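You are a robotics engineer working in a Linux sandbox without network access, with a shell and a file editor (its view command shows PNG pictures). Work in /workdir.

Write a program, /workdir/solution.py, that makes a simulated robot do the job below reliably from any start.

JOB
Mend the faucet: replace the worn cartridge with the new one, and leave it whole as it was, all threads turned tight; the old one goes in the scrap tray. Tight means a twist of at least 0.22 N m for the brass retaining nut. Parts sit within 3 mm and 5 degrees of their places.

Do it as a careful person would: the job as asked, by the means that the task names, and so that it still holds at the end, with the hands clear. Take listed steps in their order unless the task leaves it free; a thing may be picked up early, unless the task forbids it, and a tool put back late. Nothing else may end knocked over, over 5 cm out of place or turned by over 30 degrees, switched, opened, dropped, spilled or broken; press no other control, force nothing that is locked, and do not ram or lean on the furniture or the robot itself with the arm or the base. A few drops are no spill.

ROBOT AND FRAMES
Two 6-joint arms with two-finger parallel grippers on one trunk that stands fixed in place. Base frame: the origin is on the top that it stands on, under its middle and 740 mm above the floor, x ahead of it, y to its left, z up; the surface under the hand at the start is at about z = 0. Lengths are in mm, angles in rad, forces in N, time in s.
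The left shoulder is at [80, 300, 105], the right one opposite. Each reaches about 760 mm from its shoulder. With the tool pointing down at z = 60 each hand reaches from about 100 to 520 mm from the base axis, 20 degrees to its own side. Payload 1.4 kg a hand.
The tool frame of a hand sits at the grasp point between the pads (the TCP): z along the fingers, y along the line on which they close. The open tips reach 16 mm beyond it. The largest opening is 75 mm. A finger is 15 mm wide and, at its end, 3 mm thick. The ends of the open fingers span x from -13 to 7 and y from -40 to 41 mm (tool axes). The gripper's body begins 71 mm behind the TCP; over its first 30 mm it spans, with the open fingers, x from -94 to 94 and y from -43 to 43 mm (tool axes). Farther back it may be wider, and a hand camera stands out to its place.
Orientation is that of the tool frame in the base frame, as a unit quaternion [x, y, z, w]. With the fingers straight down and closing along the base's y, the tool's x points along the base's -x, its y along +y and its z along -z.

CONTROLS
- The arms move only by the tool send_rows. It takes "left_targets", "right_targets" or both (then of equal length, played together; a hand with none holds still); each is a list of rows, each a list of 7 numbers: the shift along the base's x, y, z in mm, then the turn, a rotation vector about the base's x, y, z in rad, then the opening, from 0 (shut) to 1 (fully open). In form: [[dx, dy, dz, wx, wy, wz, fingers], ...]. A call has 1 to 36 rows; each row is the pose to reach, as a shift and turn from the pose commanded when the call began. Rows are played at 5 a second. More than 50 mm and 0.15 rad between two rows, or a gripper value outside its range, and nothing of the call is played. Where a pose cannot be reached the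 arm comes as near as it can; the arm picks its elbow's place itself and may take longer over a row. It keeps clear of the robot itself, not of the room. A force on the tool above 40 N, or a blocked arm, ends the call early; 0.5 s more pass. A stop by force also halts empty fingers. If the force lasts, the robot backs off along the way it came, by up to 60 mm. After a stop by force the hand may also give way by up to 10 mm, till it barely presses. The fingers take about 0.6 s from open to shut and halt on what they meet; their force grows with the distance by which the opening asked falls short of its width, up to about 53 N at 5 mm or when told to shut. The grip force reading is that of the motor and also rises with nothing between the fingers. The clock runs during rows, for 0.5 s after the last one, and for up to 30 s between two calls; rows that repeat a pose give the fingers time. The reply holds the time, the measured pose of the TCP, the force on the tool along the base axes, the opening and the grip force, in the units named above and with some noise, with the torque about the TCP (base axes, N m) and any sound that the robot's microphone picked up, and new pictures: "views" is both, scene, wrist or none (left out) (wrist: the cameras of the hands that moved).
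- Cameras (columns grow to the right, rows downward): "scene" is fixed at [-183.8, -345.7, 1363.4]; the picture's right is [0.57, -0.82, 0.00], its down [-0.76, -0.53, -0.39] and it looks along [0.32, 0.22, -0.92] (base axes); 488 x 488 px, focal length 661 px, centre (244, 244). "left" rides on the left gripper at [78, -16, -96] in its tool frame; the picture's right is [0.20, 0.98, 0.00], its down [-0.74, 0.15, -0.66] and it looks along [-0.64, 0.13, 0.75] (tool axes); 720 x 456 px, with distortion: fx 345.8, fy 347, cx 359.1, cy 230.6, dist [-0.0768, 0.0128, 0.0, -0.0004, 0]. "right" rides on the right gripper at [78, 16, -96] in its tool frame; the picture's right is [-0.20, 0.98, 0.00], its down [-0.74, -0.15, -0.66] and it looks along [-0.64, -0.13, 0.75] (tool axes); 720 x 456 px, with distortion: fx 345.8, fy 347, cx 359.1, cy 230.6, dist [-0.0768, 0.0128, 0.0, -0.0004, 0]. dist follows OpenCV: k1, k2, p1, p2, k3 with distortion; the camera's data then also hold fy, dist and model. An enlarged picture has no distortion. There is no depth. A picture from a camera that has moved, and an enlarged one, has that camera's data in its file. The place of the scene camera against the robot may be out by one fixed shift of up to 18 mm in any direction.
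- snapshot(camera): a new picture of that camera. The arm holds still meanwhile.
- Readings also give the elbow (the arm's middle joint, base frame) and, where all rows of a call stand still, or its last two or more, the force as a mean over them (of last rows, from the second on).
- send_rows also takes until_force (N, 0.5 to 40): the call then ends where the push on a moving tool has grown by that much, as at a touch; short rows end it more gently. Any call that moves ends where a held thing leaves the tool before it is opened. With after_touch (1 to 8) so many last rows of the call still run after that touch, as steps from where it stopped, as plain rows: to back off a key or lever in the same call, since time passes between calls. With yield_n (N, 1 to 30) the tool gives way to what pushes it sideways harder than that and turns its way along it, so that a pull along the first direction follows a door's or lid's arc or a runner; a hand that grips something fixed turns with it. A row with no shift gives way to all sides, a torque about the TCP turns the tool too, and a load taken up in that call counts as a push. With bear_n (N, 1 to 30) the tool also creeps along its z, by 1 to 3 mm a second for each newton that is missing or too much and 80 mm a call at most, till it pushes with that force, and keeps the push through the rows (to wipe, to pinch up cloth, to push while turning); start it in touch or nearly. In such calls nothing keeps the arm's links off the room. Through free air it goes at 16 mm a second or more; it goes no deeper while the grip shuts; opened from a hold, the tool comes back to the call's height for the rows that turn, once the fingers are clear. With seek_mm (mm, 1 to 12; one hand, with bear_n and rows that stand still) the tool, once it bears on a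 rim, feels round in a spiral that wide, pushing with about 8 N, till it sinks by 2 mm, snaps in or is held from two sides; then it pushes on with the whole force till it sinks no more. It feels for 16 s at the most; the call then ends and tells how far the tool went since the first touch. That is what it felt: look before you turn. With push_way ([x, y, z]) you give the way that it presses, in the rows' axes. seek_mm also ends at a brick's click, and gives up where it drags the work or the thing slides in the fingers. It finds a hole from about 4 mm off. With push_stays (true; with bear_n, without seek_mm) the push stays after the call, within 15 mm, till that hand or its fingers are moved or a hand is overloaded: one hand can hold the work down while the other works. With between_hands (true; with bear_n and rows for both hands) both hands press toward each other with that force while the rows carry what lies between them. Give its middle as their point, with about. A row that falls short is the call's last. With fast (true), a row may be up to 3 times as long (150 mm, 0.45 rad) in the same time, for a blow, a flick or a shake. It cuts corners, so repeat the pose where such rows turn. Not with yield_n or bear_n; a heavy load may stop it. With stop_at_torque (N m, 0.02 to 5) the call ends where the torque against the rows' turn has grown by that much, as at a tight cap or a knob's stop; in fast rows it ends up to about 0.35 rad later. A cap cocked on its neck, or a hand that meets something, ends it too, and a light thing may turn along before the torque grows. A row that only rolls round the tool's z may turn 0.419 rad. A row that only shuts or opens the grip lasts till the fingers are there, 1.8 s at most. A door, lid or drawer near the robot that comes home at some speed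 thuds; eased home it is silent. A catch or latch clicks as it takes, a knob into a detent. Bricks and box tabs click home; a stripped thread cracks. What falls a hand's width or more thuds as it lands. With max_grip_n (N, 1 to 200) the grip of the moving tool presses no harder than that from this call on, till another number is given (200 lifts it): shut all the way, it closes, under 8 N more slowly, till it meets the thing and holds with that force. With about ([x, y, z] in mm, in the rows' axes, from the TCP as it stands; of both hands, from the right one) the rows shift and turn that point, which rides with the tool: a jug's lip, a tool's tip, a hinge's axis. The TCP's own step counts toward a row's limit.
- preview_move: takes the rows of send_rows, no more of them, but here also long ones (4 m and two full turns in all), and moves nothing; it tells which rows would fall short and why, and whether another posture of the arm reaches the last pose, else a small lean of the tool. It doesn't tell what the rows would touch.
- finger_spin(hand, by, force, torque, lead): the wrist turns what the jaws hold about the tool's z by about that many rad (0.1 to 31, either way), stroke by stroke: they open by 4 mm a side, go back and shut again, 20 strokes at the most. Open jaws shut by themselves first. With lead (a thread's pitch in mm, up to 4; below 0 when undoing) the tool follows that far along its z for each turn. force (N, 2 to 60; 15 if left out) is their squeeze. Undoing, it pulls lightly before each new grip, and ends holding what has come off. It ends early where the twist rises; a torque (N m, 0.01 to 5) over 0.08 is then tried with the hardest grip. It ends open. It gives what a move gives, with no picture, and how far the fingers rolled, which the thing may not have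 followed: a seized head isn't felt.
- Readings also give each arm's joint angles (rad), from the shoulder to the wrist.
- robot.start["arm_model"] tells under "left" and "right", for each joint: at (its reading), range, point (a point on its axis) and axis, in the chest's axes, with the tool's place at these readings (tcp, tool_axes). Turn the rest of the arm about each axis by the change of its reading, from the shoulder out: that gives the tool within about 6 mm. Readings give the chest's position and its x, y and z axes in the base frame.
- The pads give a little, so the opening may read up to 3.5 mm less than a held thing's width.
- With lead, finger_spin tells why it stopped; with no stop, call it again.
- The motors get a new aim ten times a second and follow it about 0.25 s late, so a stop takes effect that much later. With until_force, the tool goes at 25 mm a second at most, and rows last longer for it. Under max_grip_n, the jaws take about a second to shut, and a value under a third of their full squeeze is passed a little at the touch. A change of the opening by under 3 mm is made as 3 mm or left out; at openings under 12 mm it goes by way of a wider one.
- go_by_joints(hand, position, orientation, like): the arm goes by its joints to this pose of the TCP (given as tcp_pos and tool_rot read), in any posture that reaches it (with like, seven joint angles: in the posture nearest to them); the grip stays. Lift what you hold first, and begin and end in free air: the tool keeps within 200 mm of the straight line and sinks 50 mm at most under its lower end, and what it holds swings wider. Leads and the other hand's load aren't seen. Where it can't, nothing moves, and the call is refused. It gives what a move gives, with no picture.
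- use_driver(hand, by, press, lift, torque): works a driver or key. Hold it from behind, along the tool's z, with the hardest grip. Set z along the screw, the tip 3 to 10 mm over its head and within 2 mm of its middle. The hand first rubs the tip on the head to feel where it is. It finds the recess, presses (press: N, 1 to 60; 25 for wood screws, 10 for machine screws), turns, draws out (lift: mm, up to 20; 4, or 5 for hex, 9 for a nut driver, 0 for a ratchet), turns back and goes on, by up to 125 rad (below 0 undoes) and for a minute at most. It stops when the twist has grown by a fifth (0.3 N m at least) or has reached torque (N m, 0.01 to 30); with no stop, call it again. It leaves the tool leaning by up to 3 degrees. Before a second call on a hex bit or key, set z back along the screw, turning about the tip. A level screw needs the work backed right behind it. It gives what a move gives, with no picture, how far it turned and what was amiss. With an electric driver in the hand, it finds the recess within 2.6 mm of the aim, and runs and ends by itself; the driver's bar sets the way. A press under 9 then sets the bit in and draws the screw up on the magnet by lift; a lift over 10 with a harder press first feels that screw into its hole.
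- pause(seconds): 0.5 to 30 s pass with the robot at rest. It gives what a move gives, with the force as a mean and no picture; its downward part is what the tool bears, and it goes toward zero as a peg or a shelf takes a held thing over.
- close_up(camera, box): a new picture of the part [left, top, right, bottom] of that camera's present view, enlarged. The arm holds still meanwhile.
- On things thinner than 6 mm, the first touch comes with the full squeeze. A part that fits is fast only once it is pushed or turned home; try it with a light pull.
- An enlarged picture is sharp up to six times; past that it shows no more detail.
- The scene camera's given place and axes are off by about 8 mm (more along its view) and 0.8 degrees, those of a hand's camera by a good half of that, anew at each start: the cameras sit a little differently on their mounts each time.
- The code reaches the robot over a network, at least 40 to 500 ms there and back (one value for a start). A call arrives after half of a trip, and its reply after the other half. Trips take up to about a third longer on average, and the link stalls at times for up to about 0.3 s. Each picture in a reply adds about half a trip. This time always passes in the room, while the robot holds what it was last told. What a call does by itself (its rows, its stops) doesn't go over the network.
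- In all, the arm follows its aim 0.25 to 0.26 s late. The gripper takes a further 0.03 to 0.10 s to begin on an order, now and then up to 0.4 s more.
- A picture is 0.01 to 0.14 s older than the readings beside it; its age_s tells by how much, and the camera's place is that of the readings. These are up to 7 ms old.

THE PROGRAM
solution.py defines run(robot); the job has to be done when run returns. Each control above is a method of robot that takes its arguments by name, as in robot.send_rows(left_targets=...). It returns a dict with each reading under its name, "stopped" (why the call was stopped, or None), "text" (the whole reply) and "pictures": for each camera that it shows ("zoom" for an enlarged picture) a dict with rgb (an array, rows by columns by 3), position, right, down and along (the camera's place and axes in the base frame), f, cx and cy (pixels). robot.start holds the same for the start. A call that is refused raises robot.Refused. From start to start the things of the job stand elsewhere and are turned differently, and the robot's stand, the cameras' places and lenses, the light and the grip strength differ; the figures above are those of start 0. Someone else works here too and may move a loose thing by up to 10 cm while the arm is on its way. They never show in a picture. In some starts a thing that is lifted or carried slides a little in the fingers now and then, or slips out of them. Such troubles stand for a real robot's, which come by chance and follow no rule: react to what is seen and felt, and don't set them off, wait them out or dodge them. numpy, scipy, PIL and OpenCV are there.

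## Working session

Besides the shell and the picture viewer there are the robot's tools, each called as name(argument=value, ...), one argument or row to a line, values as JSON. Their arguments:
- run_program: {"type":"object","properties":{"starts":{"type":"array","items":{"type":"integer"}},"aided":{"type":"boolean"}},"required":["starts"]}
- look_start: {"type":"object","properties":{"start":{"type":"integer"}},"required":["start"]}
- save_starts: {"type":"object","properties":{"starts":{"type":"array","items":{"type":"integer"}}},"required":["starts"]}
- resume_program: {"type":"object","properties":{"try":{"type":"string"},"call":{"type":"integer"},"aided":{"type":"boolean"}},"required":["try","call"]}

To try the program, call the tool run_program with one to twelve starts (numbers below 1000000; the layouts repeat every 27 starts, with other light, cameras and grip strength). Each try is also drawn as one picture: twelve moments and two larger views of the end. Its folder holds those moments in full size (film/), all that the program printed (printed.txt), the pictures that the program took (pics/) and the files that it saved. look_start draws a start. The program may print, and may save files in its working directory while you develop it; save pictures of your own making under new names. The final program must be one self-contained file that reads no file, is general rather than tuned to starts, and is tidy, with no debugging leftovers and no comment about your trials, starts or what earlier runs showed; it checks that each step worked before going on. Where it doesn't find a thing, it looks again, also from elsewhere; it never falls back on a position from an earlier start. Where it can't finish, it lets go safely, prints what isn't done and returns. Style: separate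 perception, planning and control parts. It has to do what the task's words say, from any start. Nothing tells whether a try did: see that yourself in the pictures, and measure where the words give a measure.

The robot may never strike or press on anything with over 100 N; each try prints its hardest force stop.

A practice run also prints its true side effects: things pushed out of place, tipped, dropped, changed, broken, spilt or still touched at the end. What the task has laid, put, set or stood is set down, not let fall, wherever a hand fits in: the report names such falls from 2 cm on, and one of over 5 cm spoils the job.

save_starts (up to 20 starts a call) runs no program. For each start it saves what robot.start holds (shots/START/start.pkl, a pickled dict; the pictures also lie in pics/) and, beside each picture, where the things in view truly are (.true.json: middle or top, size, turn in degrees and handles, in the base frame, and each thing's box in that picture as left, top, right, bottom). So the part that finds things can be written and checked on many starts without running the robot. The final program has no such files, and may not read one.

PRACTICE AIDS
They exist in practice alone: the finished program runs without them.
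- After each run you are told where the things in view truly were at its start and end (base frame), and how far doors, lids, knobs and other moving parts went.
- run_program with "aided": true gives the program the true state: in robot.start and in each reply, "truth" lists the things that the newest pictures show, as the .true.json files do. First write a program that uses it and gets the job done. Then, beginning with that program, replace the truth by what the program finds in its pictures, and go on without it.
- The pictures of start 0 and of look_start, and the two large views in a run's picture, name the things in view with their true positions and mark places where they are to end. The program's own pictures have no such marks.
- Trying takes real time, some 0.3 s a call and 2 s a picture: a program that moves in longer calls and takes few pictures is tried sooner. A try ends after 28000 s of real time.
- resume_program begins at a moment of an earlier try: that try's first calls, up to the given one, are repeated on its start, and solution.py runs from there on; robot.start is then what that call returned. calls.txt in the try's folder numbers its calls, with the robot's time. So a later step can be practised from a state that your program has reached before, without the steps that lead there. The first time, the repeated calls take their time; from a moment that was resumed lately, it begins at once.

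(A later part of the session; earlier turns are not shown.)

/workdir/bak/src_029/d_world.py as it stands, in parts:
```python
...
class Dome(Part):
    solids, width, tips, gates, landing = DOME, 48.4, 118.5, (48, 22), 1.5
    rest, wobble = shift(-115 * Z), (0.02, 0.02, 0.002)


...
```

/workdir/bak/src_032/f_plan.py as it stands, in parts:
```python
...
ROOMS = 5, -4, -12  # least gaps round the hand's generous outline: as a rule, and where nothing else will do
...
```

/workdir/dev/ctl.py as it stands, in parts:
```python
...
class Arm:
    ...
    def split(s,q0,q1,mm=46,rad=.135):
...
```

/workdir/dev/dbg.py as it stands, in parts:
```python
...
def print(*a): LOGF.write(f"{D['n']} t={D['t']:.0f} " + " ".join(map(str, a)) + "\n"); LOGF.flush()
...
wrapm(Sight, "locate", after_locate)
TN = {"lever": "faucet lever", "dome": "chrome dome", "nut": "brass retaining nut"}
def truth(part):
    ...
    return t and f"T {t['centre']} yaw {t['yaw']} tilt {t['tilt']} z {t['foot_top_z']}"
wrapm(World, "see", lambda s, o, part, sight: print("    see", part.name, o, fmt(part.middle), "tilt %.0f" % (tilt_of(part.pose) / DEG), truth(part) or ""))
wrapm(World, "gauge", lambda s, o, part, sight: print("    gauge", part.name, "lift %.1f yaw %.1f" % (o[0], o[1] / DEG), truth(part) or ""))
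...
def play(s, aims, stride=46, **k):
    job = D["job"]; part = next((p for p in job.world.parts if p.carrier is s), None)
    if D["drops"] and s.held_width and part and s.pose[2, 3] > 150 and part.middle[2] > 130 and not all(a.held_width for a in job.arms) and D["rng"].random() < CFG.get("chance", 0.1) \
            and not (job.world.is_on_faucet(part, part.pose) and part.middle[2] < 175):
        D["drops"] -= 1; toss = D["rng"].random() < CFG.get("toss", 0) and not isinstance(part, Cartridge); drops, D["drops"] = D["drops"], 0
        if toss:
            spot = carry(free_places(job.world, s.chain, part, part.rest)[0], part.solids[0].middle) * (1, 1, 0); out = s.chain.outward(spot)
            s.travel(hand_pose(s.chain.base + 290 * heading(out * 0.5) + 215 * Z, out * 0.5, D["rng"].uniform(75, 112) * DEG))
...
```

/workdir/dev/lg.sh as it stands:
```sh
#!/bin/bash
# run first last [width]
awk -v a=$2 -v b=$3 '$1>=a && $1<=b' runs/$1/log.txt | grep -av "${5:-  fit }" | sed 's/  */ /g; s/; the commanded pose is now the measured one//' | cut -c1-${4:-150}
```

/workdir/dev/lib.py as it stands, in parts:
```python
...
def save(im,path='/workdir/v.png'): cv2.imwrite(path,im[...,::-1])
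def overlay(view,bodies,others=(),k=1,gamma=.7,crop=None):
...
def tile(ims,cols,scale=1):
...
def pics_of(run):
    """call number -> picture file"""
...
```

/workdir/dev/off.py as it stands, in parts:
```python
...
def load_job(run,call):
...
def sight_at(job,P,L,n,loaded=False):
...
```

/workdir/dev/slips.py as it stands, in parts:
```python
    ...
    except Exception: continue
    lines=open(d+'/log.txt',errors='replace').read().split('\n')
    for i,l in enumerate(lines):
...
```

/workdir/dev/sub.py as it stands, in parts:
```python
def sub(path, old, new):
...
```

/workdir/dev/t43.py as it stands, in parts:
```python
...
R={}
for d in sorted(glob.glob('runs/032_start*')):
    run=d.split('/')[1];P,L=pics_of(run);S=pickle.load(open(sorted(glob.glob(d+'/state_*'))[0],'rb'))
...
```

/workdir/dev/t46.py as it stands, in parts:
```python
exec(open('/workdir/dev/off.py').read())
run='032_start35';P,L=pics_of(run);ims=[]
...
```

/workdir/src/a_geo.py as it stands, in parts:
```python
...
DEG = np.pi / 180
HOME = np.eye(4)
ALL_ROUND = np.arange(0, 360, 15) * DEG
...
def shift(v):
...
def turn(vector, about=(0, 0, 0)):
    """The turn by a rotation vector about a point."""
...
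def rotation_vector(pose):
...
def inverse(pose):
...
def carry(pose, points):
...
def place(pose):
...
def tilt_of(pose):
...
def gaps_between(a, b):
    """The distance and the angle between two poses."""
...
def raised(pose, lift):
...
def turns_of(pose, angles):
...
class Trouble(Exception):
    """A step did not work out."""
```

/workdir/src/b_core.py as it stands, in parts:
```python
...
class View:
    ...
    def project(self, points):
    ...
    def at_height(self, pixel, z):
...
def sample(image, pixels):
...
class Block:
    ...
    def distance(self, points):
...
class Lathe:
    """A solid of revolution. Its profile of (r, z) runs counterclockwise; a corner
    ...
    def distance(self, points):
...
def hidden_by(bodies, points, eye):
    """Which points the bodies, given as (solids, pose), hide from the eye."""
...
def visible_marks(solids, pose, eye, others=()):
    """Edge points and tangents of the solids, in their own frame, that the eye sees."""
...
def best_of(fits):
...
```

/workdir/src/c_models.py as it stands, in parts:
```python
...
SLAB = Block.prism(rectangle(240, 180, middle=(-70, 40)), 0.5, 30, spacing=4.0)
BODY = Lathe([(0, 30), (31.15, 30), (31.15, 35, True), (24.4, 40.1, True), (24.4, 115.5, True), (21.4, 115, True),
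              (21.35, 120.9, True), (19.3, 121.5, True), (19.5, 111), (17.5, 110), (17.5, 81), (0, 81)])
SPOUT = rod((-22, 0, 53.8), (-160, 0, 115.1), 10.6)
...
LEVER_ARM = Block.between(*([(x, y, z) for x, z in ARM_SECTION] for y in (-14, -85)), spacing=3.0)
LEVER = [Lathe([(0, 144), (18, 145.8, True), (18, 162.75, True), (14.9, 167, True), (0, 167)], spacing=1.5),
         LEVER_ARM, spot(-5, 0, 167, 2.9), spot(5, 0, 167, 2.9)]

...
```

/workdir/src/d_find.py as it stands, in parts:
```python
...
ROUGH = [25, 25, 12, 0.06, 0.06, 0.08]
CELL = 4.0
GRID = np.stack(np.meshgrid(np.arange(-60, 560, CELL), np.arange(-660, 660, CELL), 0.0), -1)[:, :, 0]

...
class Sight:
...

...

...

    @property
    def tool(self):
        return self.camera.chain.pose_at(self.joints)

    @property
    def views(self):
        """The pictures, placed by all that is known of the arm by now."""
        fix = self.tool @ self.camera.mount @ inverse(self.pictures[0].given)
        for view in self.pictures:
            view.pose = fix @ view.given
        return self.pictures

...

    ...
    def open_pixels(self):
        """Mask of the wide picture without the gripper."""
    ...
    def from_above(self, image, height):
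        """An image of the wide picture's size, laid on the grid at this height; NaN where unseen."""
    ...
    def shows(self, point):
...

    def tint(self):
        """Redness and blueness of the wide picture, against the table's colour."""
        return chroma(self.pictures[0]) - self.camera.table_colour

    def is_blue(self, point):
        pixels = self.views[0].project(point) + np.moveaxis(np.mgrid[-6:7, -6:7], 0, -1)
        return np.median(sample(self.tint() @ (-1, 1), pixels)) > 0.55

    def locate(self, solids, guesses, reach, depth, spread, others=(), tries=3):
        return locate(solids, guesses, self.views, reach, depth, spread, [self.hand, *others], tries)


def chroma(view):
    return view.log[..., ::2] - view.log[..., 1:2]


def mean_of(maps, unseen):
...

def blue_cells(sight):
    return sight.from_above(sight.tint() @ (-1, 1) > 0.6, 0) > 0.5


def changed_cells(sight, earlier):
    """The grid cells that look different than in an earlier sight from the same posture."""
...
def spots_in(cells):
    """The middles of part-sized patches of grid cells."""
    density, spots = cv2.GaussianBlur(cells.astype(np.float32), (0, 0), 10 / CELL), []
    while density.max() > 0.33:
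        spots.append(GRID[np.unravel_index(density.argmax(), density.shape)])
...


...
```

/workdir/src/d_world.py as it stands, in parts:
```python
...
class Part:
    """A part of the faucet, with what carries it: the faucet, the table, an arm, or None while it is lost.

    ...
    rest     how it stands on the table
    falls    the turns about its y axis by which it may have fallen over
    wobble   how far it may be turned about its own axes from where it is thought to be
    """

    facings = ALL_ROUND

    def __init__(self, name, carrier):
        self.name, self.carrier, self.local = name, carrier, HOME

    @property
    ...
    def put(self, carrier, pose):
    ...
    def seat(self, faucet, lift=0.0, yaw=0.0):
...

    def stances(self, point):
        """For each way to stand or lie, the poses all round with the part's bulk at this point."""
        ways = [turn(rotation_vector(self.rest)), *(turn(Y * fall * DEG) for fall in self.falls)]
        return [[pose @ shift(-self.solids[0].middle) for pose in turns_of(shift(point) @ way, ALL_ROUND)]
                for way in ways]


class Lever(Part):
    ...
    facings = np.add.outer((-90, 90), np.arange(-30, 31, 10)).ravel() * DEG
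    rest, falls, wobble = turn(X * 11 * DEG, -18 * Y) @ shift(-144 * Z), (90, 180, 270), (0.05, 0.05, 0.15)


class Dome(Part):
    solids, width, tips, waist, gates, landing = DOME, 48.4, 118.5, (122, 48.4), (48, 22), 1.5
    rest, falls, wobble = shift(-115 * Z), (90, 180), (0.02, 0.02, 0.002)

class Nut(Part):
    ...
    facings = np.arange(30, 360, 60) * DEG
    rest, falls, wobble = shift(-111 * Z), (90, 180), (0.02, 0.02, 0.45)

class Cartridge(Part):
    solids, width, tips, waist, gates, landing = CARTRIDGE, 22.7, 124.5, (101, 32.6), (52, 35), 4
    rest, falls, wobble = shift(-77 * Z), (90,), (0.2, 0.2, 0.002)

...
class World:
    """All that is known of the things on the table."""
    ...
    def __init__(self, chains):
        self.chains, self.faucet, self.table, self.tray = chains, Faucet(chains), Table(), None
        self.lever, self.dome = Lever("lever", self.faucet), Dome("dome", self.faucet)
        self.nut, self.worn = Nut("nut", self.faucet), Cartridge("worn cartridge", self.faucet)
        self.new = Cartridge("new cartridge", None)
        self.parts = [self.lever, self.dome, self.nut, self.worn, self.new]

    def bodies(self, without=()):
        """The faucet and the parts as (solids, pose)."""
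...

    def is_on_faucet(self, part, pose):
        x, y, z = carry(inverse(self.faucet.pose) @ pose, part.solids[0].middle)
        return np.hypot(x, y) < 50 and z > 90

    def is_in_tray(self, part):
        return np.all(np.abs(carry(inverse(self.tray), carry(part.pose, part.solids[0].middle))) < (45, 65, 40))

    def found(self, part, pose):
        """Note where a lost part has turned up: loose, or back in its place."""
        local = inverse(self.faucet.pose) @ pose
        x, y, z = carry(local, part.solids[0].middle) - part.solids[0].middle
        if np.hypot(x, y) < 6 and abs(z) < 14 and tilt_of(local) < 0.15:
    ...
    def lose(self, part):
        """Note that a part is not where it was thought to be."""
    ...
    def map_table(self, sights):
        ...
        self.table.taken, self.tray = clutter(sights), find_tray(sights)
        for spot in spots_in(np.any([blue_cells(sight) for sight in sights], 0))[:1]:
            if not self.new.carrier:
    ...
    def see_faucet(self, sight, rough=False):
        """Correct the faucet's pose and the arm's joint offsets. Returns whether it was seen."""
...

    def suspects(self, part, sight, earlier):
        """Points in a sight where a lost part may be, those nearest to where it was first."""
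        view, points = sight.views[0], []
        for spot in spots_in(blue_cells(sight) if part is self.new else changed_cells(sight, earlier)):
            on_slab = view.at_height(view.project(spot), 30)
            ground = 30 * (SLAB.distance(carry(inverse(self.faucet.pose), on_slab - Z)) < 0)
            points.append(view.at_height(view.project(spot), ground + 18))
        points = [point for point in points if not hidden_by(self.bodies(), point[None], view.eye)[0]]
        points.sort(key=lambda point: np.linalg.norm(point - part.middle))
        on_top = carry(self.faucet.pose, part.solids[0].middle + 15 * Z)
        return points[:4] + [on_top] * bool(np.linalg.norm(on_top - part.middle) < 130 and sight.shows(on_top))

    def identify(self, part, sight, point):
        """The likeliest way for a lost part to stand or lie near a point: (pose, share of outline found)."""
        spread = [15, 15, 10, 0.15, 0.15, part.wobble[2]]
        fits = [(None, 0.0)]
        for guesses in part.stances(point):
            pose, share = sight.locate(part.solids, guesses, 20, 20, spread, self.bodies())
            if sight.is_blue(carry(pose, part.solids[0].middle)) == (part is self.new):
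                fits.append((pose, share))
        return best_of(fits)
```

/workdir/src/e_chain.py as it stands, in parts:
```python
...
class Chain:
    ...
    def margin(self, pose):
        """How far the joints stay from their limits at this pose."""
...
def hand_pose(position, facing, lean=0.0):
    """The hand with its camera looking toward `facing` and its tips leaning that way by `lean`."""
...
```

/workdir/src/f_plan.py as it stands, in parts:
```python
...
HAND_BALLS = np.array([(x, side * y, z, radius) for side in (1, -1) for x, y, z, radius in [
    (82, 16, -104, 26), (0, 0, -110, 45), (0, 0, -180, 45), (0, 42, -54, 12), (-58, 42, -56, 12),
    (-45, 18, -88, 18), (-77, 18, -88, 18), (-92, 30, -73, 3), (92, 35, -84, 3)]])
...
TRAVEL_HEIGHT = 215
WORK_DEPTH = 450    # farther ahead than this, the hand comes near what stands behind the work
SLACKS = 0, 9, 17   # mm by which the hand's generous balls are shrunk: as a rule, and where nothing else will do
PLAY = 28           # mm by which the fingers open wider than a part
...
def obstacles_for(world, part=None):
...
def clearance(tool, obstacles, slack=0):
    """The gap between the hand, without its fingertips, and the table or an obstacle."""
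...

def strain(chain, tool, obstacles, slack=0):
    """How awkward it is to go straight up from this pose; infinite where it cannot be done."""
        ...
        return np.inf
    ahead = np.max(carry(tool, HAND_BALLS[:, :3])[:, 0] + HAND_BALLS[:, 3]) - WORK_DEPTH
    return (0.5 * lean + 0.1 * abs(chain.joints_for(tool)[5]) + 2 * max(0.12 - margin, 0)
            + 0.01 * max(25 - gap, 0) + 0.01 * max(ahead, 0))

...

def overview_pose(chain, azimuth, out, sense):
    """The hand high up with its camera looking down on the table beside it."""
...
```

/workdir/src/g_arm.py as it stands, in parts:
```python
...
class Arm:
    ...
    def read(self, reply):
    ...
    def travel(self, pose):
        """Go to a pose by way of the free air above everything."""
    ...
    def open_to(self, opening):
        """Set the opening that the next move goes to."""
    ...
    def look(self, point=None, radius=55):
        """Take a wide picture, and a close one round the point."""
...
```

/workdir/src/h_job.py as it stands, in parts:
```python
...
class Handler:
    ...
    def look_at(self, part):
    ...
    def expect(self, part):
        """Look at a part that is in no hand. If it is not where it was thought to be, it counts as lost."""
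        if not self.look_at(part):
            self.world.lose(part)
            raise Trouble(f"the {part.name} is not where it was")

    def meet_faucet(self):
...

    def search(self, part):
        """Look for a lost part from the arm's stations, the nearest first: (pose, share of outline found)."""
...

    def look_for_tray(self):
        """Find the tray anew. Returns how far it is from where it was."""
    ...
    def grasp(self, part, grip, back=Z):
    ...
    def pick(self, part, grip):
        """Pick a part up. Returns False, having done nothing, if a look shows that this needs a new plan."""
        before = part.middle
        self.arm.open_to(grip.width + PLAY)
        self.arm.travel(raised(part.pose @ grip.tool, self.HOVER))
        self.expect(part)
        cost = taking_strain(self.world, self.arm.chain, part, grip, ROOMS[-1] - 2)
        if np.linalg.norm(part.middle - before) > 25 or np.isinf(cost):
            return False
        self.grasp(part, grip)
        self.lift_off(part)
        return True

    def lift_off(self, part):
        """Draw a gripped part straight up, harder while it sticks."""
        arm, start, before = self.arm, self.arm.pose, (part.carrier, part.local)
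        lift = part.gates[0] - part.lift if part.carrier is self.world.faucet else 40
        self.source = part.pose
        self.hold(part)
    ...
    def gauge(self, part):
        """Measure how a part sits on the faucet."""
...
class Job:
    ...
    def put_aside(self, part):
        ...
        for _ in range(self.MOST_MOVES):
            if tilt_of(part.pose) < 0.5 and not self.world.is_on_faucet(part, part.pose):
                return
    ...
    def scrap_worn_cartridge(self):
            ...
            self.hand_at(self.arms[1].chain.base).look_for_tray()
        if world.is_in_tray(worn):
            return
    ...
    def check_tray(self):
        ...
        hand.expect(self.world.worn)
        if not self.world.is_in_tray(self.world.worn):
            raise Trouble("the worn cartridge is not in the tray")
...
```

View /workdir/v.png

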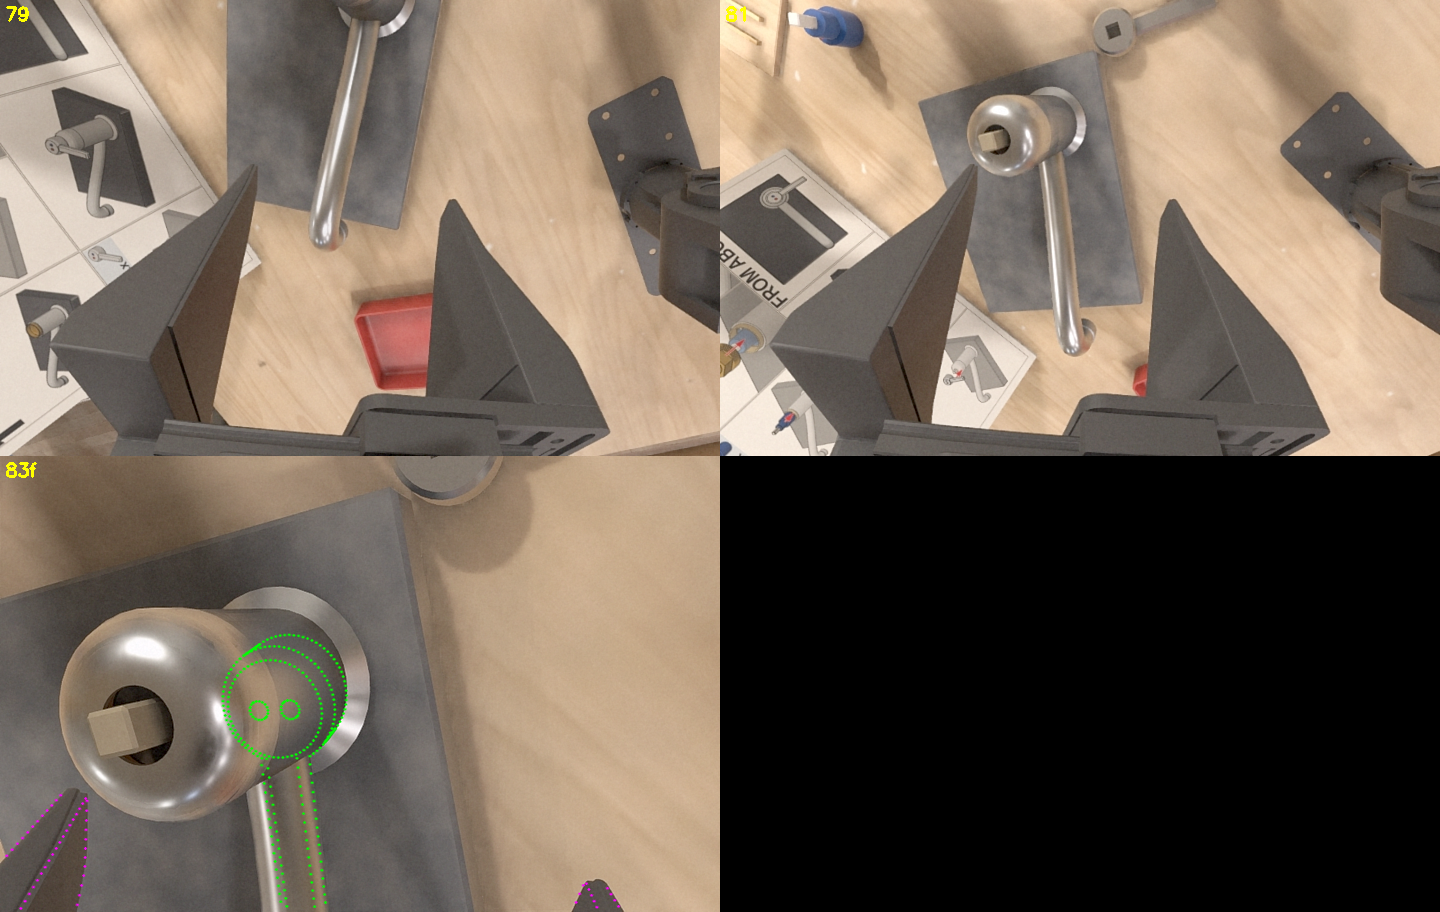

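```bash
cd /workdir; python3 - <<'EOF'
exec(open('/workdir/dev/sub.py').read())
sub('c_models.py',"LEVER = [Lathe([(0, 144), (18, 145.8, True), (18, 162.75, True), (14.9, 167, True), (0, 167)], spacing=1.5),\n         LEVER_ARM,",
 "LEVER = [Lathe([(0, 144), (16.2, 144, True), (18, 145.8, True), (18, 162.75, True), (14.9, 167, True), (0, 167)],\n               spacing=1.5), LEVER_ARM,")
sub('d_find.py',"""CELL = 4.0
""","""# Colours: redness and blueness against the table's, and how far a pixel may be from that.
CHROME, BRASS, BLUE, BROWN = (-0.13, 0.18, 0.19), (0.09, -0.36, 0.2), (-0.38, 0.56, 0.33), (0.06, -0.02, 0.13)
CELL = 4.0
""")
sub('d_find.py','''    def tint(self):
        """Redness and blueness of the wide picture, against the table's colour."""
        return chroma(self.pictures[0]) - self.camera.table_colour

    def is_blue(self, point):
        pixels = self.views[0].project(point) + np.moveaxis(np.mgrid[-6:7, -6:7], 0, -1)
        return np.median(sample(self.tint() @ (-1, 1), pixels)) > 0.55
''','''    def tint(self):
        """Redness and blueness of the wide picture, against the table's colour."""
        return chroma(self.pictures[0]) - self.camera.table_colour

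    def coloured(self, colour):
        return np.linalg.norm(self.tint() - colour[:2], axis=2) < colour[2]

    def colour_share(self, colour, solids, pose, others):
        """How much of what the wide picture shows of the solids has this colour."""
        view = self.views[0]
        pixels = view.project(carry(pose, visible_marks(solids, pose, view.eye, [self.hand, *others])[:, :3]))
        inside = np.zeros(view.rgb.shape[:2], np.uint8)
        if len(pixels):
            cv2.fillConvexPoly(inside, cv2.convexHull(pixels.astype(np.int32)), 1)
        return inside[self.coloured(colour)].sum() / max(inside.sum(), 50)
''')
sub('d_find.py','''def blue_cells(sight):
    return sight.from_above(sight.tint() @ (-1, 1) > 0.6, 0) > 0.5
''','''def coloured_cells(sight, colour):
    return sight.from_above(sight.coloured(colour), 0) > 0.5
''')
sub('d_find.py',"while density.max() > 0.33:","while density.max() > 0.25:")
# ---- parts
sub('d_world.py','''    falls    the turns about its y axis by which it may have fallen over
    wobble   how far it may be turned about its own axes from where it is thought to be
    """

    facings = ALL_ROUND

    def __init__(self, name, carrier):
        self.name, self.carrier, self.local = name, carrier, HOME
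''','''    falls    the turns in degrees about x and y with which it may lie on a level top,
    props    and those with which it may lean on something
    period   the turn in degrees about its z axis after which it looks the same
    wobble   how far it may be turned about its own axes from where it is thought to be
    tried    the poses of the hand that have failed to take it
    """

    facings, period = ALL_ROUND, 0
    falls, props = [(0, 0), (0, 90), (0, 180)], [(0, y) for y in (23, 45, 68, 113, 135, 158)]

    def __init__(self, name, colour, carrier):
        self.name, self.colour, self.carrier, self.local, self.tried = name, colour, carrier, HOME, []
''')
sub('d_world.py','''    def stances(self, point):
        """For each way to stand or lie, the poses all round with the part's bulk at this point."""
        ways = [turn(rotation_vector(self.rest)), *(turn(Y * fall * DEG) for fall in self.falls)]
        return [[pose @ shift(-self.solids[0].middle) for pose in turns_of(shift(point) @ way, ALL_ROUND)]
                for way in ways]
''','''    def stances(self, point, x, y):
        """The poses all round with the part's bulk at this point, turned by so many degrees about y and x."""
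        yaws = np.arange(0, 360 if y % 180 else max(self.period, 1), 15) * DEG
        return [pose @ shift(-self.solids[0].middle)
                for pose in turns_of(shift(point) @ turn(X * x * DEG) @ turn(Y * y * DEG), yaws)]
''')
sub('d_world.py','''    @property
    def lift(self):''','''    @property
    def bulk(self):
        return self.bulk_at(self.pose)

    def bulk_at(self, pose):
        """The middle of the part's thickest piece."""
        return carry(pose, self.solids[0].middle)

    @property
    def lift(self):''')
sub('d_world.py','''    rest, falls, wobble = turn(X * 11 * DEG, -18 * Y) @ shift(-144 * Z), (90, 180, 270), (0.05, 0.05, 0.15)
''','''    rest, period, wobble = turn(X * 11 * DEG, -18 * Y) @ shift(-144 * Z), 360, (0.05, 0.05, 0.15)
    falls = [(6, 0), (6, 90), (0, 180), (6, 270)]
    props = [*itertools.product((-25, 30), (0, 90, 180, 270)), *itertools.product([0], (40, 140, 220, 320))]
''')
sub('d_world.py',"rest, falls, wobble = shift(-115 * Z), (90, 180), (0.02, 0.02, 0.002)","rest, wobble = shift(-115 * Z), (0.02, 0.02, 0.002)")
sub('d_world.py',"rest, falls, wobble = shift(-111 * Z), (90, 180), (0.02, 0.02, 0.45)","rest, period, wobble = shift(-111 * Z), 60, (0.02, 0.02, 0.45)")
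sub('d_world.py',"rest, falls, wobble = shift(-77 * Z), (90,), (0.2, 0.2, 0.002)","rest, falls, wobble = shift(-77 * Z), Part.falls[:2], (0.2, 0.2, 0.002)")
sub('d_world.py','''        self.lever, self.dome = Lever("lever", self.faucet), Dome("dome", self.faucet)
        self.nut, self.worn = Nut("nut", self.faucet), Cartridge("worn cartridge", self.faucet)
        self.new = Cartridge("new cartridge", None)
''','''        self.lever, self.dome = Lever("lever", CHROME, self.faucet), Dome("dome", CHROME, self.faucet)
        self.nut, self.worn = Nut("nut", BRASS, self.faucet), Cartridge("worn cartridge", BROWN, self.faucet)
        self.new = Cartridge("new cartridge", BLUE, None)
''')
sub('d_world.py','''    def is_on_faucet(self, part, pose):
        x, y, z = carry(inverse(self.faucet.pose) @ pose, part.solids[0].middle)
        return np.hypot(x, y) < 50 and z > 90

    def is_in_tray(self, part):
        return np.all(np.abs(carry(inverse(self.tray), carry(part.pose, part.solids[0].middle))) < (45, 65, 40))
''','''    def is_on_faucet(self, point):
        x, y, z = carry(inverse(self.faucet.pose), point)
        return np.hypot(x, y) < 60 and z > 85

    def is_in_tray(self, point):
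        return np.all(np.abs(carry(inverse(self.tray), point)) < (45, 65, 40))

    def is_free(self, point):
        """Whether the bulk of a part can be at this point."""
        gaps = [solid.distance(carry(inverse(pose), point)) for solids, pose in self.bodies() for solid in solids]
        return self.is_on_faucet(point) or (point[2] > -8 and min(gaps) > -4)
''')
sub('d_world.py',"x, y, z = carry(local, part.solids[0].middle) - part.solids[0].middle","x, y, z = part.bulk_at(local) - part.bulk_at(HOME)")
sub('d_world.py',"[blue_cells(sight) for sight in sights]","[coloured_cells(sight, BLUE) for sight in sights]")
s=open('src/d_world.py').read();i=s.index('    def suspects(')
s=s[:i]+'''    def suspects(self, part, sight, earlier):
        """Points in a sight where a lost part may be, those nearest to where it was first."""
        view, cells = sight.views[0], coloured_cells(sight, part.colour) & (GRID[..., 0] < 500)
        if part is not self.new:
            cells &= changed_cells(sight, earlier)
        known = [*self.bodies(without=[self.faucet]), ([BODY, SPOUT], self.faucet.pose)]
        cells[cells] = ~hidden_by(known, GRID[cells], view.eye)
        points = []
        for pixel in map(view.project, spots_in(cells)):
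            on_slab = SLAB.distance(carry(inverse(self.faucet.pose), view.at_height(pixel, 30) - Z)) < 0
            points.append(view.at_height(pixel, 18 + 30 * on_slab))
        return sorted(points, key=lambda point: np.linalg.norm(point - part.bulk))

    def identify(self, part, sights, point):
        """The likeliest pose of a lost part near a point, as two sights show it: (pose, share of outline found)."""
        spread, others, fits = [15, 15, 15, 0.15, 0.15, part.wobble[2]], self.bodies(), [(None, 0.0)]
        for ways, doubt in ((part.falls, 0.0), (part.props, 0.04)):
            for way, (first, second) in itertools.product(ways, (sights, sights[::-1])):
                fit = first.locate(part.solids, part.stances(point, *way), 28, 20, spread, others, tries=2)
                check = second.locate(part.solids, fit[:1], 10, 10, spread, others)
                colour = max(sight.colour_share(part.colour, part.solids, fit[0], others) for sight in sights)
                if colour > 0.3 and self.is_free(part.bulk_at(fit[0])):
                    fits.append((best_of([fit, check])[0], (fit[1] + check[1]) / 2 - doubt))
            if best_of(fits)[1] > self.CLEAR + 0.05:
                break
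        return best_of(fits)
'''
open('src/d_world.py','w').write(s)
sub('f_plan.py','''def overview_pose(''','''def viewpoints(world, chain, eye, point):
    """Two poses in the free air from which a camera at `eye` on the hand sees a point from different sides."""
    obstacles, poses, costs = obstacles_for(world), [], []
    around = point + 15 * np.array([X + Z, Y + Z, Z - X, Z - Y])
    for facing, lean in itertools.product(ALL_ROUND, np.array([10, 0, -12]) * DEG):
        back = carry(hand_pose(0, facing, lean), eye)
        pose = hand_pose(point + back * max(TRAVEL_HEIGHT - point[2], 70) / back[2], facing, lean)
        if chain.margin(pose) > 0.05 and clearance(pose, obstacles) > 25:
            poses.append(pose)
            costs.append(hidden_by(obstacles, around, carry(pose, eye)).mean() + abs(lean) + 0.01 * overreach(pose))
    if not poses:
        return []
    first = poses[np.argmin(costs)]
    apart = [min(gaps_between(pose, first)[1], 1.5) for pose in poses]
    return [first, poses[np.argmin(np.subtract(costs, apart))]]


def overview_pose(''')
sub('f_plan.py','''    ahead = np.max(carry(tool, HAND_BALLS[:, :3])[:, 0] + HAND_BALLS[:, 3]) - WORK_DEPTH
''','')
sub('f_plan.py',"0.01 * max(ahead, 0))","0.01 * overreach(tool))")
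sub('f_plan.py','''def strain(''','''def overreach(tool):
    """How far the hand stands out beyond the depth of the work."""
    return max(np.max(carry(tool, HAND_BALLS[:, :3])[:, 0] + HAND_BALLS[:, 3]) - WORK_DEPTH, 0)


def strain(''')
s=open('src/h_job.py').read();i=s.index('    def search(');j=s.index('    def look_for_tray(')
s=s[:i]+'''    def suspects(self, part):
        """Points where a lost part may be. The arm goes on from station to station as they are asked for."""
        arm, world = self.arm, self.world
        top = part.bulk_at(raised(world.faucet.pose, 12))
        if world.is_on_faucet(part.bulk):
            yield top
        for station in sorted(arm.stations, key=lambda each: np.linalg.norm(each.middle - part.bulk)):
            arm.travel(station.tool)
            yield from world.suspects(part, arm.look(), station)[:4]
        yield top

    def inspect(self, part, point):
        """Look at a point from two sides for a lost part: (pose, share of outline found)."""
        arm, world, sights = self.arm, self.world, []
        for pose in viewpoints(world, arm.chain, place(arm.camera.mount), point):
            arm.travel(pose)
            sights.append(arm.look(point, 75))
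            if world.is_on_faucet(point):
                world.see_faucet(sights[-1])
        return world.identify(part, sights, point) if sights else (None, 0.0)

    def search(self, part):
        """Look for a lost part all round the arm: (pose, share of outline found)."""
        fits, inspected = [(None, 0.0)], []
        self.arm.open_to(75)
        for point in self.suspects(part):
            if all(np.linalg.norm(point - each) > 22 for each in inspected):
                inspected.append(point)
                fits.append(self.inspect(part, point))
                if fits[-1][1] >= World.CLEAR:
                    break
        return best_of(fits)

'''+s[j:]
open('src/h_job.py','w').write(s)
sub('h_job.py','''        if not self.look_at(part):
            self.world.lose(part)
            raise Trouble(f"the {part.name} is not where it was")
''','''        if part.carrier is self.world.faucet and part.lift:
            part.seat(self.world.faucet, *self.gauge(part))
        elif not self.look_at(part):
            self.world.lose(part)
            raise Trouble(f"the {part.name} is not where it was")
''')
sub('h_job.py','''        before = part.middle
        self.arm.open_to(grip.width + PLAY)
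''','''        before = part.middle
        part.tried.append(part.pose @ grip.tool)
        self.arm.open_to(grip.width + PLAY)
''')
sub('h_job.py',"grip, ROOMS[-1] - 2)","grip, SLACKS[-1] + 2)")
sub('h_job.py','''        self.grasp(part, grip)
        self.lift_off(part)
        return True
''','''        try:
            self.grasp(part, grip)
        except Trouble:
            part.put(None, part.pose)
            raise
        part.tried.clear()
        self.lift_off(part)
        return True
''')
sub('h_job.py',"not self.world.is_on_faucet(part, part.pose):","not self.world.is_on_faucet(part.bulk):")
sub('h_job.py',"if world.is_in_tray(worn):","if world.is_in_tray(worn.bulk):")
sub('h_job.py',"self.world.is_in_tray(self.world.worn)","self.world.is_in_tray(self.world.worn.bulk)")
EOF
sed -i 's/job.world.is_on_faucet(part, part.pose)/job.world.is_on_faucet(part.bulk)/' dev/dbg.py
cat > dev/t47.py <<'EOF'
# candidates in the station pictures of run 032
exec(open('/workdir/dev/off.py').read())
import re,sys
TN = {"lever": "faucet lever", "dome": "chrome dome", "nut": "brass retaining nut"}
for d in sorted(glob.glob('runs/032_start*')):
    run=d.split('/')[1];P,L=pics_of(run);name=None
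    for line in open(d+'/log.txt'):
        m=re.match(r'(\d+) t=\d+\s+search (\w+) (.*)',line)
        if m: name=m[3].strip();side=m[2]
        m=re.match(r'(\d+) t=\d+\s+suspects(.*)',line)
        if not m: continue
        n=int(m[1]);job=load_job(run,n);w=job.world;part=next(p for p in w.parts if p.name==name);arm=job.arms[side=='left']
        if part.carrier: part.put(None,part.pose)
        s=sight_at(job,P,L,n);s.pictures=s.pictures[:1];st=min(arm.stations,key=lambda e:np.linalg.norm(e.joints-s.joints))
        pts=w.suspects(part,s,st);T=re.search(r'T (\[.*?\])',m[2]);T=T and np.array(eval(T[1]))
        good=[i for i,p in enumerate(pts) if T is not None and np.linalg.norm((p-T)[:2])<(55 if name=='lever' else 30)]
        v=s.views[0];vis=T is not None and v.shows(v.project(T)) and s.open_pixels()[tuple(v.project(T)[::-1].astype(int))]
        if pts or vis: print(run[-2:],n,name[:5],'vis' if vis else '-',good,len(pts),T,*[p[:2].round().astype(int) for p in pts[:5]])
EOF
python3 dev/t47.py 2>&1 | sed 's/  */ /g' | cut -c1-130
```

```text
29 51 new c vis [0] 1 [ 361. -193. 38.] [ 362 -187]
29 173 worn vis [0, 1] 2 [247. 400. 22.] [256 415] [222 411]
29 201 new c vis [] 3 [199. -14. 142.] [283 -33] [279 -67] [252 -89]
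29 224 new c vis [] 1 [199. -14. 142.] [254 60]
29 243 new c vis [] 3 [199. -14. 142.] [283 -33] [279 -67] [252 -90]
29 264 new c vis [] 1 [199. -14. 142.] [254 60]
29 283 new c vis [] 3 [199. -14. 142.] [283 -33] [279 -67] [253 -90]
29 306 new c vis [] 1 [199. -14. 142.] [257 56]
29 325 new c vis [] 3 [199. -14. 142.] [283 -33] [279 -67] [252 -90]
29 348 new c vis [] 1 [199. -14. 142.] [257 56]
29 367 new c vis [] 3 [199. -14. 142.] [283 -33] [279 -67] [252 -90]
29 390 new c vis [] 1 [199. -14. 142.] [254 60]
29 409 new c vis [] 3 [199. -14. 142.] [283 -33] [279 -67] [252 -89]
29 432 new c vis [] 1 [199. -14. 142.] [257 56]
31 51 new c vis [0, 1] 2 [ 367. -324. 18.] [ 360 -324] [ 394 -332]
31 67 new c vis [0, 1] 2 [ 351. -320. 18.] [ 344 -320] [ 378 -328]
33 47 new c vis [0] 2 [ 266. -473. 17.] [ 256 -468] [ 260 -502]
33 141 dome vis [] 4 [ 330. -160. 85.] [ 365 -191] [ 396 -161] [ 399 -195] [ 392 -229]
33 179 dome vis [3] 10 [ 298. -133. 14.] [ 449 -191] [ 464 -157] [ 266 -149] [ 301 -146] [441 -89]
33 189 dome - [] 4 [ 298. -133. 14.] [ 435 -226] [ 443 -260] [ 477 -271] [ 431 -328]
33 199 dome vis [2] 11 [ 298. -133. 14.] [ 450 -192] [ 446 -226] [ 302 -139] [ 325 -268] [ 461 -260]
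33 209 dome - [] 4 [ 298. -133. 14.] [ 413 -339] [ 436 -366] [ 227 -555] [ 193 -544]
33 219 dome vis [0] 11 [ 298. -133. 14.] [ 306 -137] [292 5] [214 -40] [234 -16] [255 8]
33 229 dome - [] 1 [ 298. -133. 14.] [ 211 -552]
33 239 dome - [] 1 [ 298. -133. 14.] [ 155 -517]
33 250 dome vis [5] 15 [ 298. -133. 14.] [ 412 -204] [ 431 -174] [ 420 -140] [ 443 -223] [ 465 -193]
33 260 dome - [] 3 [ 298. -133. 14.] [ 439 -100] [ 465 -122] [458 -69]
33 285 dome vis [5] 7 [ 298. -133. 14.] [ 468 -188] [ 475 -153] [ 475 -222] [ 460 -361] [ 460 -395]
33 295 dome - [] 3 [ 298. -133. 14.] [ 469 -237] [ 458 -271] [ 462 -332]
33 302 dome - [] 1 [ 298. -133. 14.] [ 473 -226]
33 312 dome vis [2] 3 [ 298. -133. 14.] [ 475 -222] [ 464 -188] [ 298 -142]
33 322 dome - [] 2 [ 298. -133. 14.] [ 216 -551] [ 182 -544]
33 331 dome vis [2] 6 [ 298. -133. 14.] [ 465 -215] [ 325 -268] [ 302 -139] [303 7] [272 -7]
33 341 dome - [] 1 [ 298. -133. 14.] [ 211 -552]
33 351 dome vis [0] 11 [ 298. -133. 14.] [ 306 -137] [292 5] [306 36] [254 9] [275 32]
33 361 dome - [] 1 [ 298. -133. 14.] [ 155 -521]
33 382 dome vis [1] 2 [ 298. -133. 14.] [ 340 -299] [ 306 -132]
33 420 dome - [] 2 [ 298. -133. 14.] [ 223 -555] [ 189 -544]
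35 51 new c vis [0] 1 [ 273. -197. 38.] [ 278 -206]
35 55 new c vis [0] 1 [ 273. -197. 38.] [ 280 -210]
35 59 new c vis [0] 1 [ 273. -197. 38.] [ 275 -200]
35 81 lever vis [0, 1] 2 [86. 47. 11.] [117 32] [90 54]
35 164 nut vis [0] 1 [321. 486. 11.] [309 480]
35 181 worn vis [] 4 [204. 36. 117.] [158 81] [124 58] [124 13] [90 62]
35 229 worn vis [0] 5 [149. 538. 38.] [144 532] [136 566] [140 498] [212 521] [208 468]
35 239 worn vis [0] 5 [149. 538. 38.] [143 537] [120 563] [150 503] [230 465] [313 465]
35 458 lever vis [0, 1] 2 [86. 47. 11.] [117 31] [90 54]
35 465 lever vis [0, 1] 2 [86. 47. 11.] [117 31] [90 54]
35 483 lever vis [0, 1] 2 [86. 47. 11.] [117 31] [90 54]
35 500 lever vis [0, 1] 2 [86. 47. 11.] [117 31] [90 54]
37 51 new c vis [0, 1] 2 [ 365. -317. 17.] [ 340 -332] [ 374 -328]
38 51 new c vis [0] 2 [ 421. -185. 18.] [ 423 -191] [ 453 -172]
39 51 new c vis [0] 1 [ 385. -207. 38.] [ 393 -210]
39 76 lever vis [0, 1] 2 [ 269. -310. 9.] [ 299 -328] [ 262 -305]
39 153 nut vis [0] 1 [ 266. -142. 20.] [ 265 -139]
40 51 new c vis [0] 1 [ 334. -361. 38.] [ 360 -358]
40 55 new c vis [0] 1 [ 334. -361. 38.] [ 360 -350]
40 92 dome vis [] 1 [ 172. -158. 130.] [ 196 -336]
40 147 dome vis [1, 3] 4 [ 232. -258. 14.] [ 273 -229] [ 250 -256] [ 224 -350] [ 227 -229]
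40 157 dome vis [0, 1] 2 [ 232. -258. 14.] [ 246 -260] [ 220 -237]
40 262 nut vis [] 0 [ 172. -158. 128.]
42 51 new c vis [0] 1 [ 254. -331. 17.] [ 265 -321]
43 47 new c vis [0] 1 [ 264. -145. 38.] [ 264 -147]
43 51 new c vis [0] 1 [ 264. -145. 38.] [ 263 -146]
43 261 nut vis [] 0 [ 557. -213. 11.]
46 51 new c vis [0] 1 [ 261. -173. 38.] [ 271 -180]
46 55 new c vis [0] 1 [ 261. -173. 38.] [ 269 -170]
46 59 new c vis [0] 1 [ 261. -173. 38.] [ 265 -181]
46 63 new c vis [0] 1 [ 261. -173. 38.] [ 273 -168]
46 83 lever vis [0, 2] 3 [176. 477. 9.] [166 506] [166 540] [170 472]
47 51 new c vis [0, 1] 2 [ 310. -289. 17.] [ 319 -313] [ 319 -279]
47 57 new c vis [0, 1] 2 [ 310. -289. 17.] [ 319 -313] [ 319 -279]
47 61 new c vis [0, 1] 2 [ 310. -289. 17.] [ 321 -309] [ 321 -275]
47 91 new c vis [0, 1] 2 [ 298. -284. 18.] [ 311 -309] [ 307 -275]
47 97 new c vis [0, 1] 2 [ 298. -284. 18.] [ 313 -305] [ 309 -271]
47 261 new c vis [0, 1] 2 [ 226. -171. 29.] [ 241 -187] [ 234 -153]
47 267 new c vis [0] 1 [ 226. -171. 29.] [ 242 -184]
47 271 new c vis [0, 1] 2 [ 226. -171. 29.] [ 239 -188] [ 217 -161]
47 275 new c vis [1] 2 [ 226. -171. 29.] [ 261 -201] [ 242 -171]
47 442 dome vis [0] 2 [ 122. -583. 14.] [ 118 -593] [ 205 -453]
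```

```bash
cd /workdir; grep -a "identify" runs/032_start29/log.txt | head -14 | cut -c1-60 | tr '\n' ';'; echo;  bash dev/lg.sh 032_start40 88 153 110 "fit \|travel\|slide\|settle" | head -40;  bash dev/lg.sh 032_start40 258 272 110 "fit \|travel\|slide\|settle"
```

```text
53 t=85     identify 0.76 [363 -194 48] tilt 10 T [361.0, -1;175 t=288     identify 0.38 [286 417 32] tilt 91 T [247.0, 4;177 t=288     identify 0.65 [232 413 32] tilt 89 T [247.0, 4;203 t=331     identify 0.36 [260 -94 14] tilt 92 T [199.0, -;205 t=331     identify 0.40 [270 -76 12] tilt 88 T [199.0, -;207 t=331     identify 0.00  T [199.0, -14.0, 142.0] yaw 39.;209 t=331     identify 0.31 [200 20 155] tilt 5 T [199.0, -1;226 t=354     identify 0.32 [257 69 48] tilt 89 T [199.0, -1;228 t=354     identify 0.45 [211 10 129] tilt 91 T [199.0, -;245 t=375     identify 0.40 [270 -77 10] tilt 94 T [199.0, -;247 t=375     identify 0.00  T [199.0, -14.0, 142.0] yaw 39.;249 t=375     identify 0.31 [201 20 154] tilt 5 T [199.0, -1;266 t=397     identify 0.34 [246 71 48] tilt 92 T [199.0, -1;268 t=397     identify 0.44 [211 9 130] tilt 90 T [199.0, -1;
88 t=160 search right dome
92 t=166 suspects [109 -169 18] [75 -161 18] [196 -336 18] [314 32 18] [189 -153 144] T [172.0, -158.0, 130.0]
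94 t=166 identify 0.38 [98 -176 25] tilt 100 T [172.0, -158.0, 130.0] yaw -99.0 tilt 0 z [116.0, 144.0]
96 t=166 identify 0.32 [96 -174 26] tilt 98 T [172.0, -158.0, 130.0] yaw -99.0 tilt 0 z [116.0, 144.0]
98 t=166 identify 0.36 [203 -354 13] tilt 85 T [172.0, -158.0, 130.0] yaw -99.0 tilt 0 z [116.0, 144.0]
100 t=166 identify 0.36 [302 28 16] tilt 3 T [172.0, -158.0, 130.0] yaw -99.0 tilt 0 z [116.0, 144.0]
102 t=166 identify 0.87 [189 -151 119] tilt 176 T [172.0, -158.0, 130.0] yaw -99.0 tilt 0 z [116.0, 144.0]
103 t=184 pick left dome lean 150 at [189 -151 119] tilt 176
106 t=190 see dome True [194.1 -170.9 112.0] tilt 175 T [172.0, -158.0, 130.0] yaw -99.0 tilt 0 z [116.0, 144.
109 t=193 see dome False [194.1 -170.9 112.0] tilt 175 T [172.0, -158.0, 130.0] yaw -99.0 tilt 0 z [116.0, 144
113 t=207 shut 48.4 44.6 52.4
113 t=207 Trouble: the fingers missed the dome.
115 t=209 pick left dome lean 150 at [194 -171 112] tilt 175
118 t=212 see dome True [189.1 -152.6 119.2] tilt 170 T [172.0, -158.0, 130.0] yaw -100.0 tilt 0 z [116.0, 144
121 t=216 see dome False [189.1 -152.6 119.2] tilt 170 T [172.0, -158.0, 130.0] yaw -100.0 tilt 0 z [116.0, 14
122 t=219 shut 48.4 48.8 52.7
122 t=219 lift_off take dome
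123 t=222 take_over dome
126 t=228 see dome False [263.3 136.2 279.4] tilt 91 T [263.0, 136.0, 285.0] yaw -14.0 tilt 90 z [252.0, 317.0
131 t=239 see dome True [316.7 61.4 285.2] tilt 78 T [307.0, 56.0, 281.0] yaw -14.0 tilt 90 z [249.0, 313.0]
134 t=243 see dome True [312.3 68.2 290.9] tilt 73 T [307.0, 56.0, 281.0] yaw -14.0 tilt 90 z [249.0, 314.0]
136 t=250 shut 48.4 48.0 53.2
140 t=259 set_down dome [228 -484 14]
141 t=264 ! send_rows heard: thud | stopped in row 16 (right hand): the held thing left the tool
141 t=264 Trouble: a part slipped from the fingers.
143 t=266 search right dome
147 t=272 suspects [250 -339 18] [280 -237 18] [258 -263 18] [216 -350 18] T [232.0, -258.0, 14.0] yaw -56.0 t
149 t=272 identify 0.61 [245 -358 20] tilt 100 T [232.0, -258.0, 14.0] yaw -56.0 tilt 180 z [0.0, 28.0]
151 t=272 identify 0.45 [263 -236 14] tilt 3 T [232.0, -258.0, 14.0] yaw -56.0 tilt 180 z [0.0, 28.0]
153 t=272 identify 0.63 [252 -250 -2] tilt 176 T [232.0, -258.0, 14.0] yaw -56.0 tilt 180 z [0.0, 28.0]
258 t=494 search right nut
262 t=502 suspects [94 -165 18] [60 -158 18] [196 -335 18] [314 32 18] [188 -153 131] T [172.0, -158.0, 128.0]
264 t=502 identify 0.28 [66 -177 7] tilt 84 T [172.0, -158.0, 128.0] yaw 54.0 tilt 0 z [117.0, 139.0]
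266 t=502 identify 0.24 [66 -176 9] tilt 88 T [172.0, -158.0, 128.0] yaw 54.0 tilt 0 z [117.0, 139.0]
268 t=502 identify 0.37 [221 -322 18] tilt 88 T [172.0, -158.0, 128.0] yaw 54.0 tilt 0 z [117.0, 139.0]
270 t=502 identify 0.32 [320 26 15] tilt 88 T [172.0, -158.0, 128.0] yaw 54.0 tilt 0 z [117.0, 139.0]
272 t=502 identify 0.66 [190 -148 127] tilt 173 T [172.0, -158.0, 128.0] yaw 54.0 tilt 0 z [117.0, 139.0]
```

```bash
cd /workdir; cat > dev/t48.py <<'EOF'
exec(open('/workdir/dev/off.py').read())
ims=[]
def test(run,name,ns,point=None):
    run='032_start%d'%run;P,L=pics_of(run);job=load_job(run,ns[0]);w=job.world;part=next(p for p in w.parts if p.name.startswith(name));part.put(None,part.pose)
    S=[sight_at(job,P,L,n) for n in ns]
    if point is None:
        point=part.bulk_at(raised(w.faucet.pose,12))
        for s in S: w.see_faucet(s)
    t=time.time();pose,share=w.identify(part,S,np.array(point,float))
    if pose is None: print(run,name,'none');return
    w.found(part,pose);print(run,name,'%.2f'%share,part.bulk_at(pose),'tilt %.0f'%(tilt_of(pose)/DEG),part.carrier is w.faucet,'%.1fs'%(time.time()-t),[round(s.colour_share(part.colour,part.solids,pose,w.bodies(without=[part])),2) for s in S])
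    v=S[0].views[-1];im=overlay(v,[(part.solids,pose)],w.bodies(without=[part]));k=300/im.shape[0];ims.append(cv2.resize(im,None,fx=k,fy=k,interpolation=cv2.INTER_AREA)[:,:470])
test(29,'new',(208,227))
test(40,'dome',(101,105))
test(40,'nut',(271,271))
test(40,'dome',(152,157),(246,-260,18))
test(35,'lever',(81,458),(117,32,18))
test(35,'lever',(82,459),(186,61,48))
test(40,'dome',(148,148),(250,-339,18))
test(29,'worn',(176,174),(222,411,18))
test(40,'lever',(101,105))
test(40,'new',(271,271))
save(tile(ims,3))
EOF
rm -f v.png; python3 dev/t48.py
```

```text
032_start29 new 0.68 [202.16  -5.89 139.83] tilt 52 False 10.6s [np.float64(0.63), np.float64(0.79)]
032_start40 dome 0.80 [ 188.85 -151.59  133.44] tilt 5 True 1.6s [np.float64(0.98), np.float64(0.75)]
032_start40 nut 0.64 [ 191.65 -149.68  126.74] tilt 8 True 8.4s [np.float64(0.61), np.float64(0.61)]
032_start40 dome 0.69 [ 253.94 -251.18   15.34] tilt 179 False 6.1s [np.float64(1.0), np.float64(1.0)]
032_start35 lever 0.65 [116.74  32.16  19.43] tilt 173 False 15.3s [np.float64(0.73), np.float64(0.72)]
032_start35 lever 0.51 [169.86  83.58  92.73] tilt 97 False 19.0s [np.float64(0.69), np.float64(0.7)]
032_start40 dome 0.54 [ 269.64 -373.02   23.27] tilt 90 False 8.6s [np.float64(0.93), np.float64(0.93)]
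032_start29 worn 0.68 [250.82 414.4   32.08] tilt 89 False 9.8s [np.float64(0.83), np.float64(0.83)]
032_start40 lever 0.39 [ 193.53 -142.36  179.45] tilt 173 False 16.0s [np.float64(0.99), np.float64(0.11)]
032_start40 new none
```

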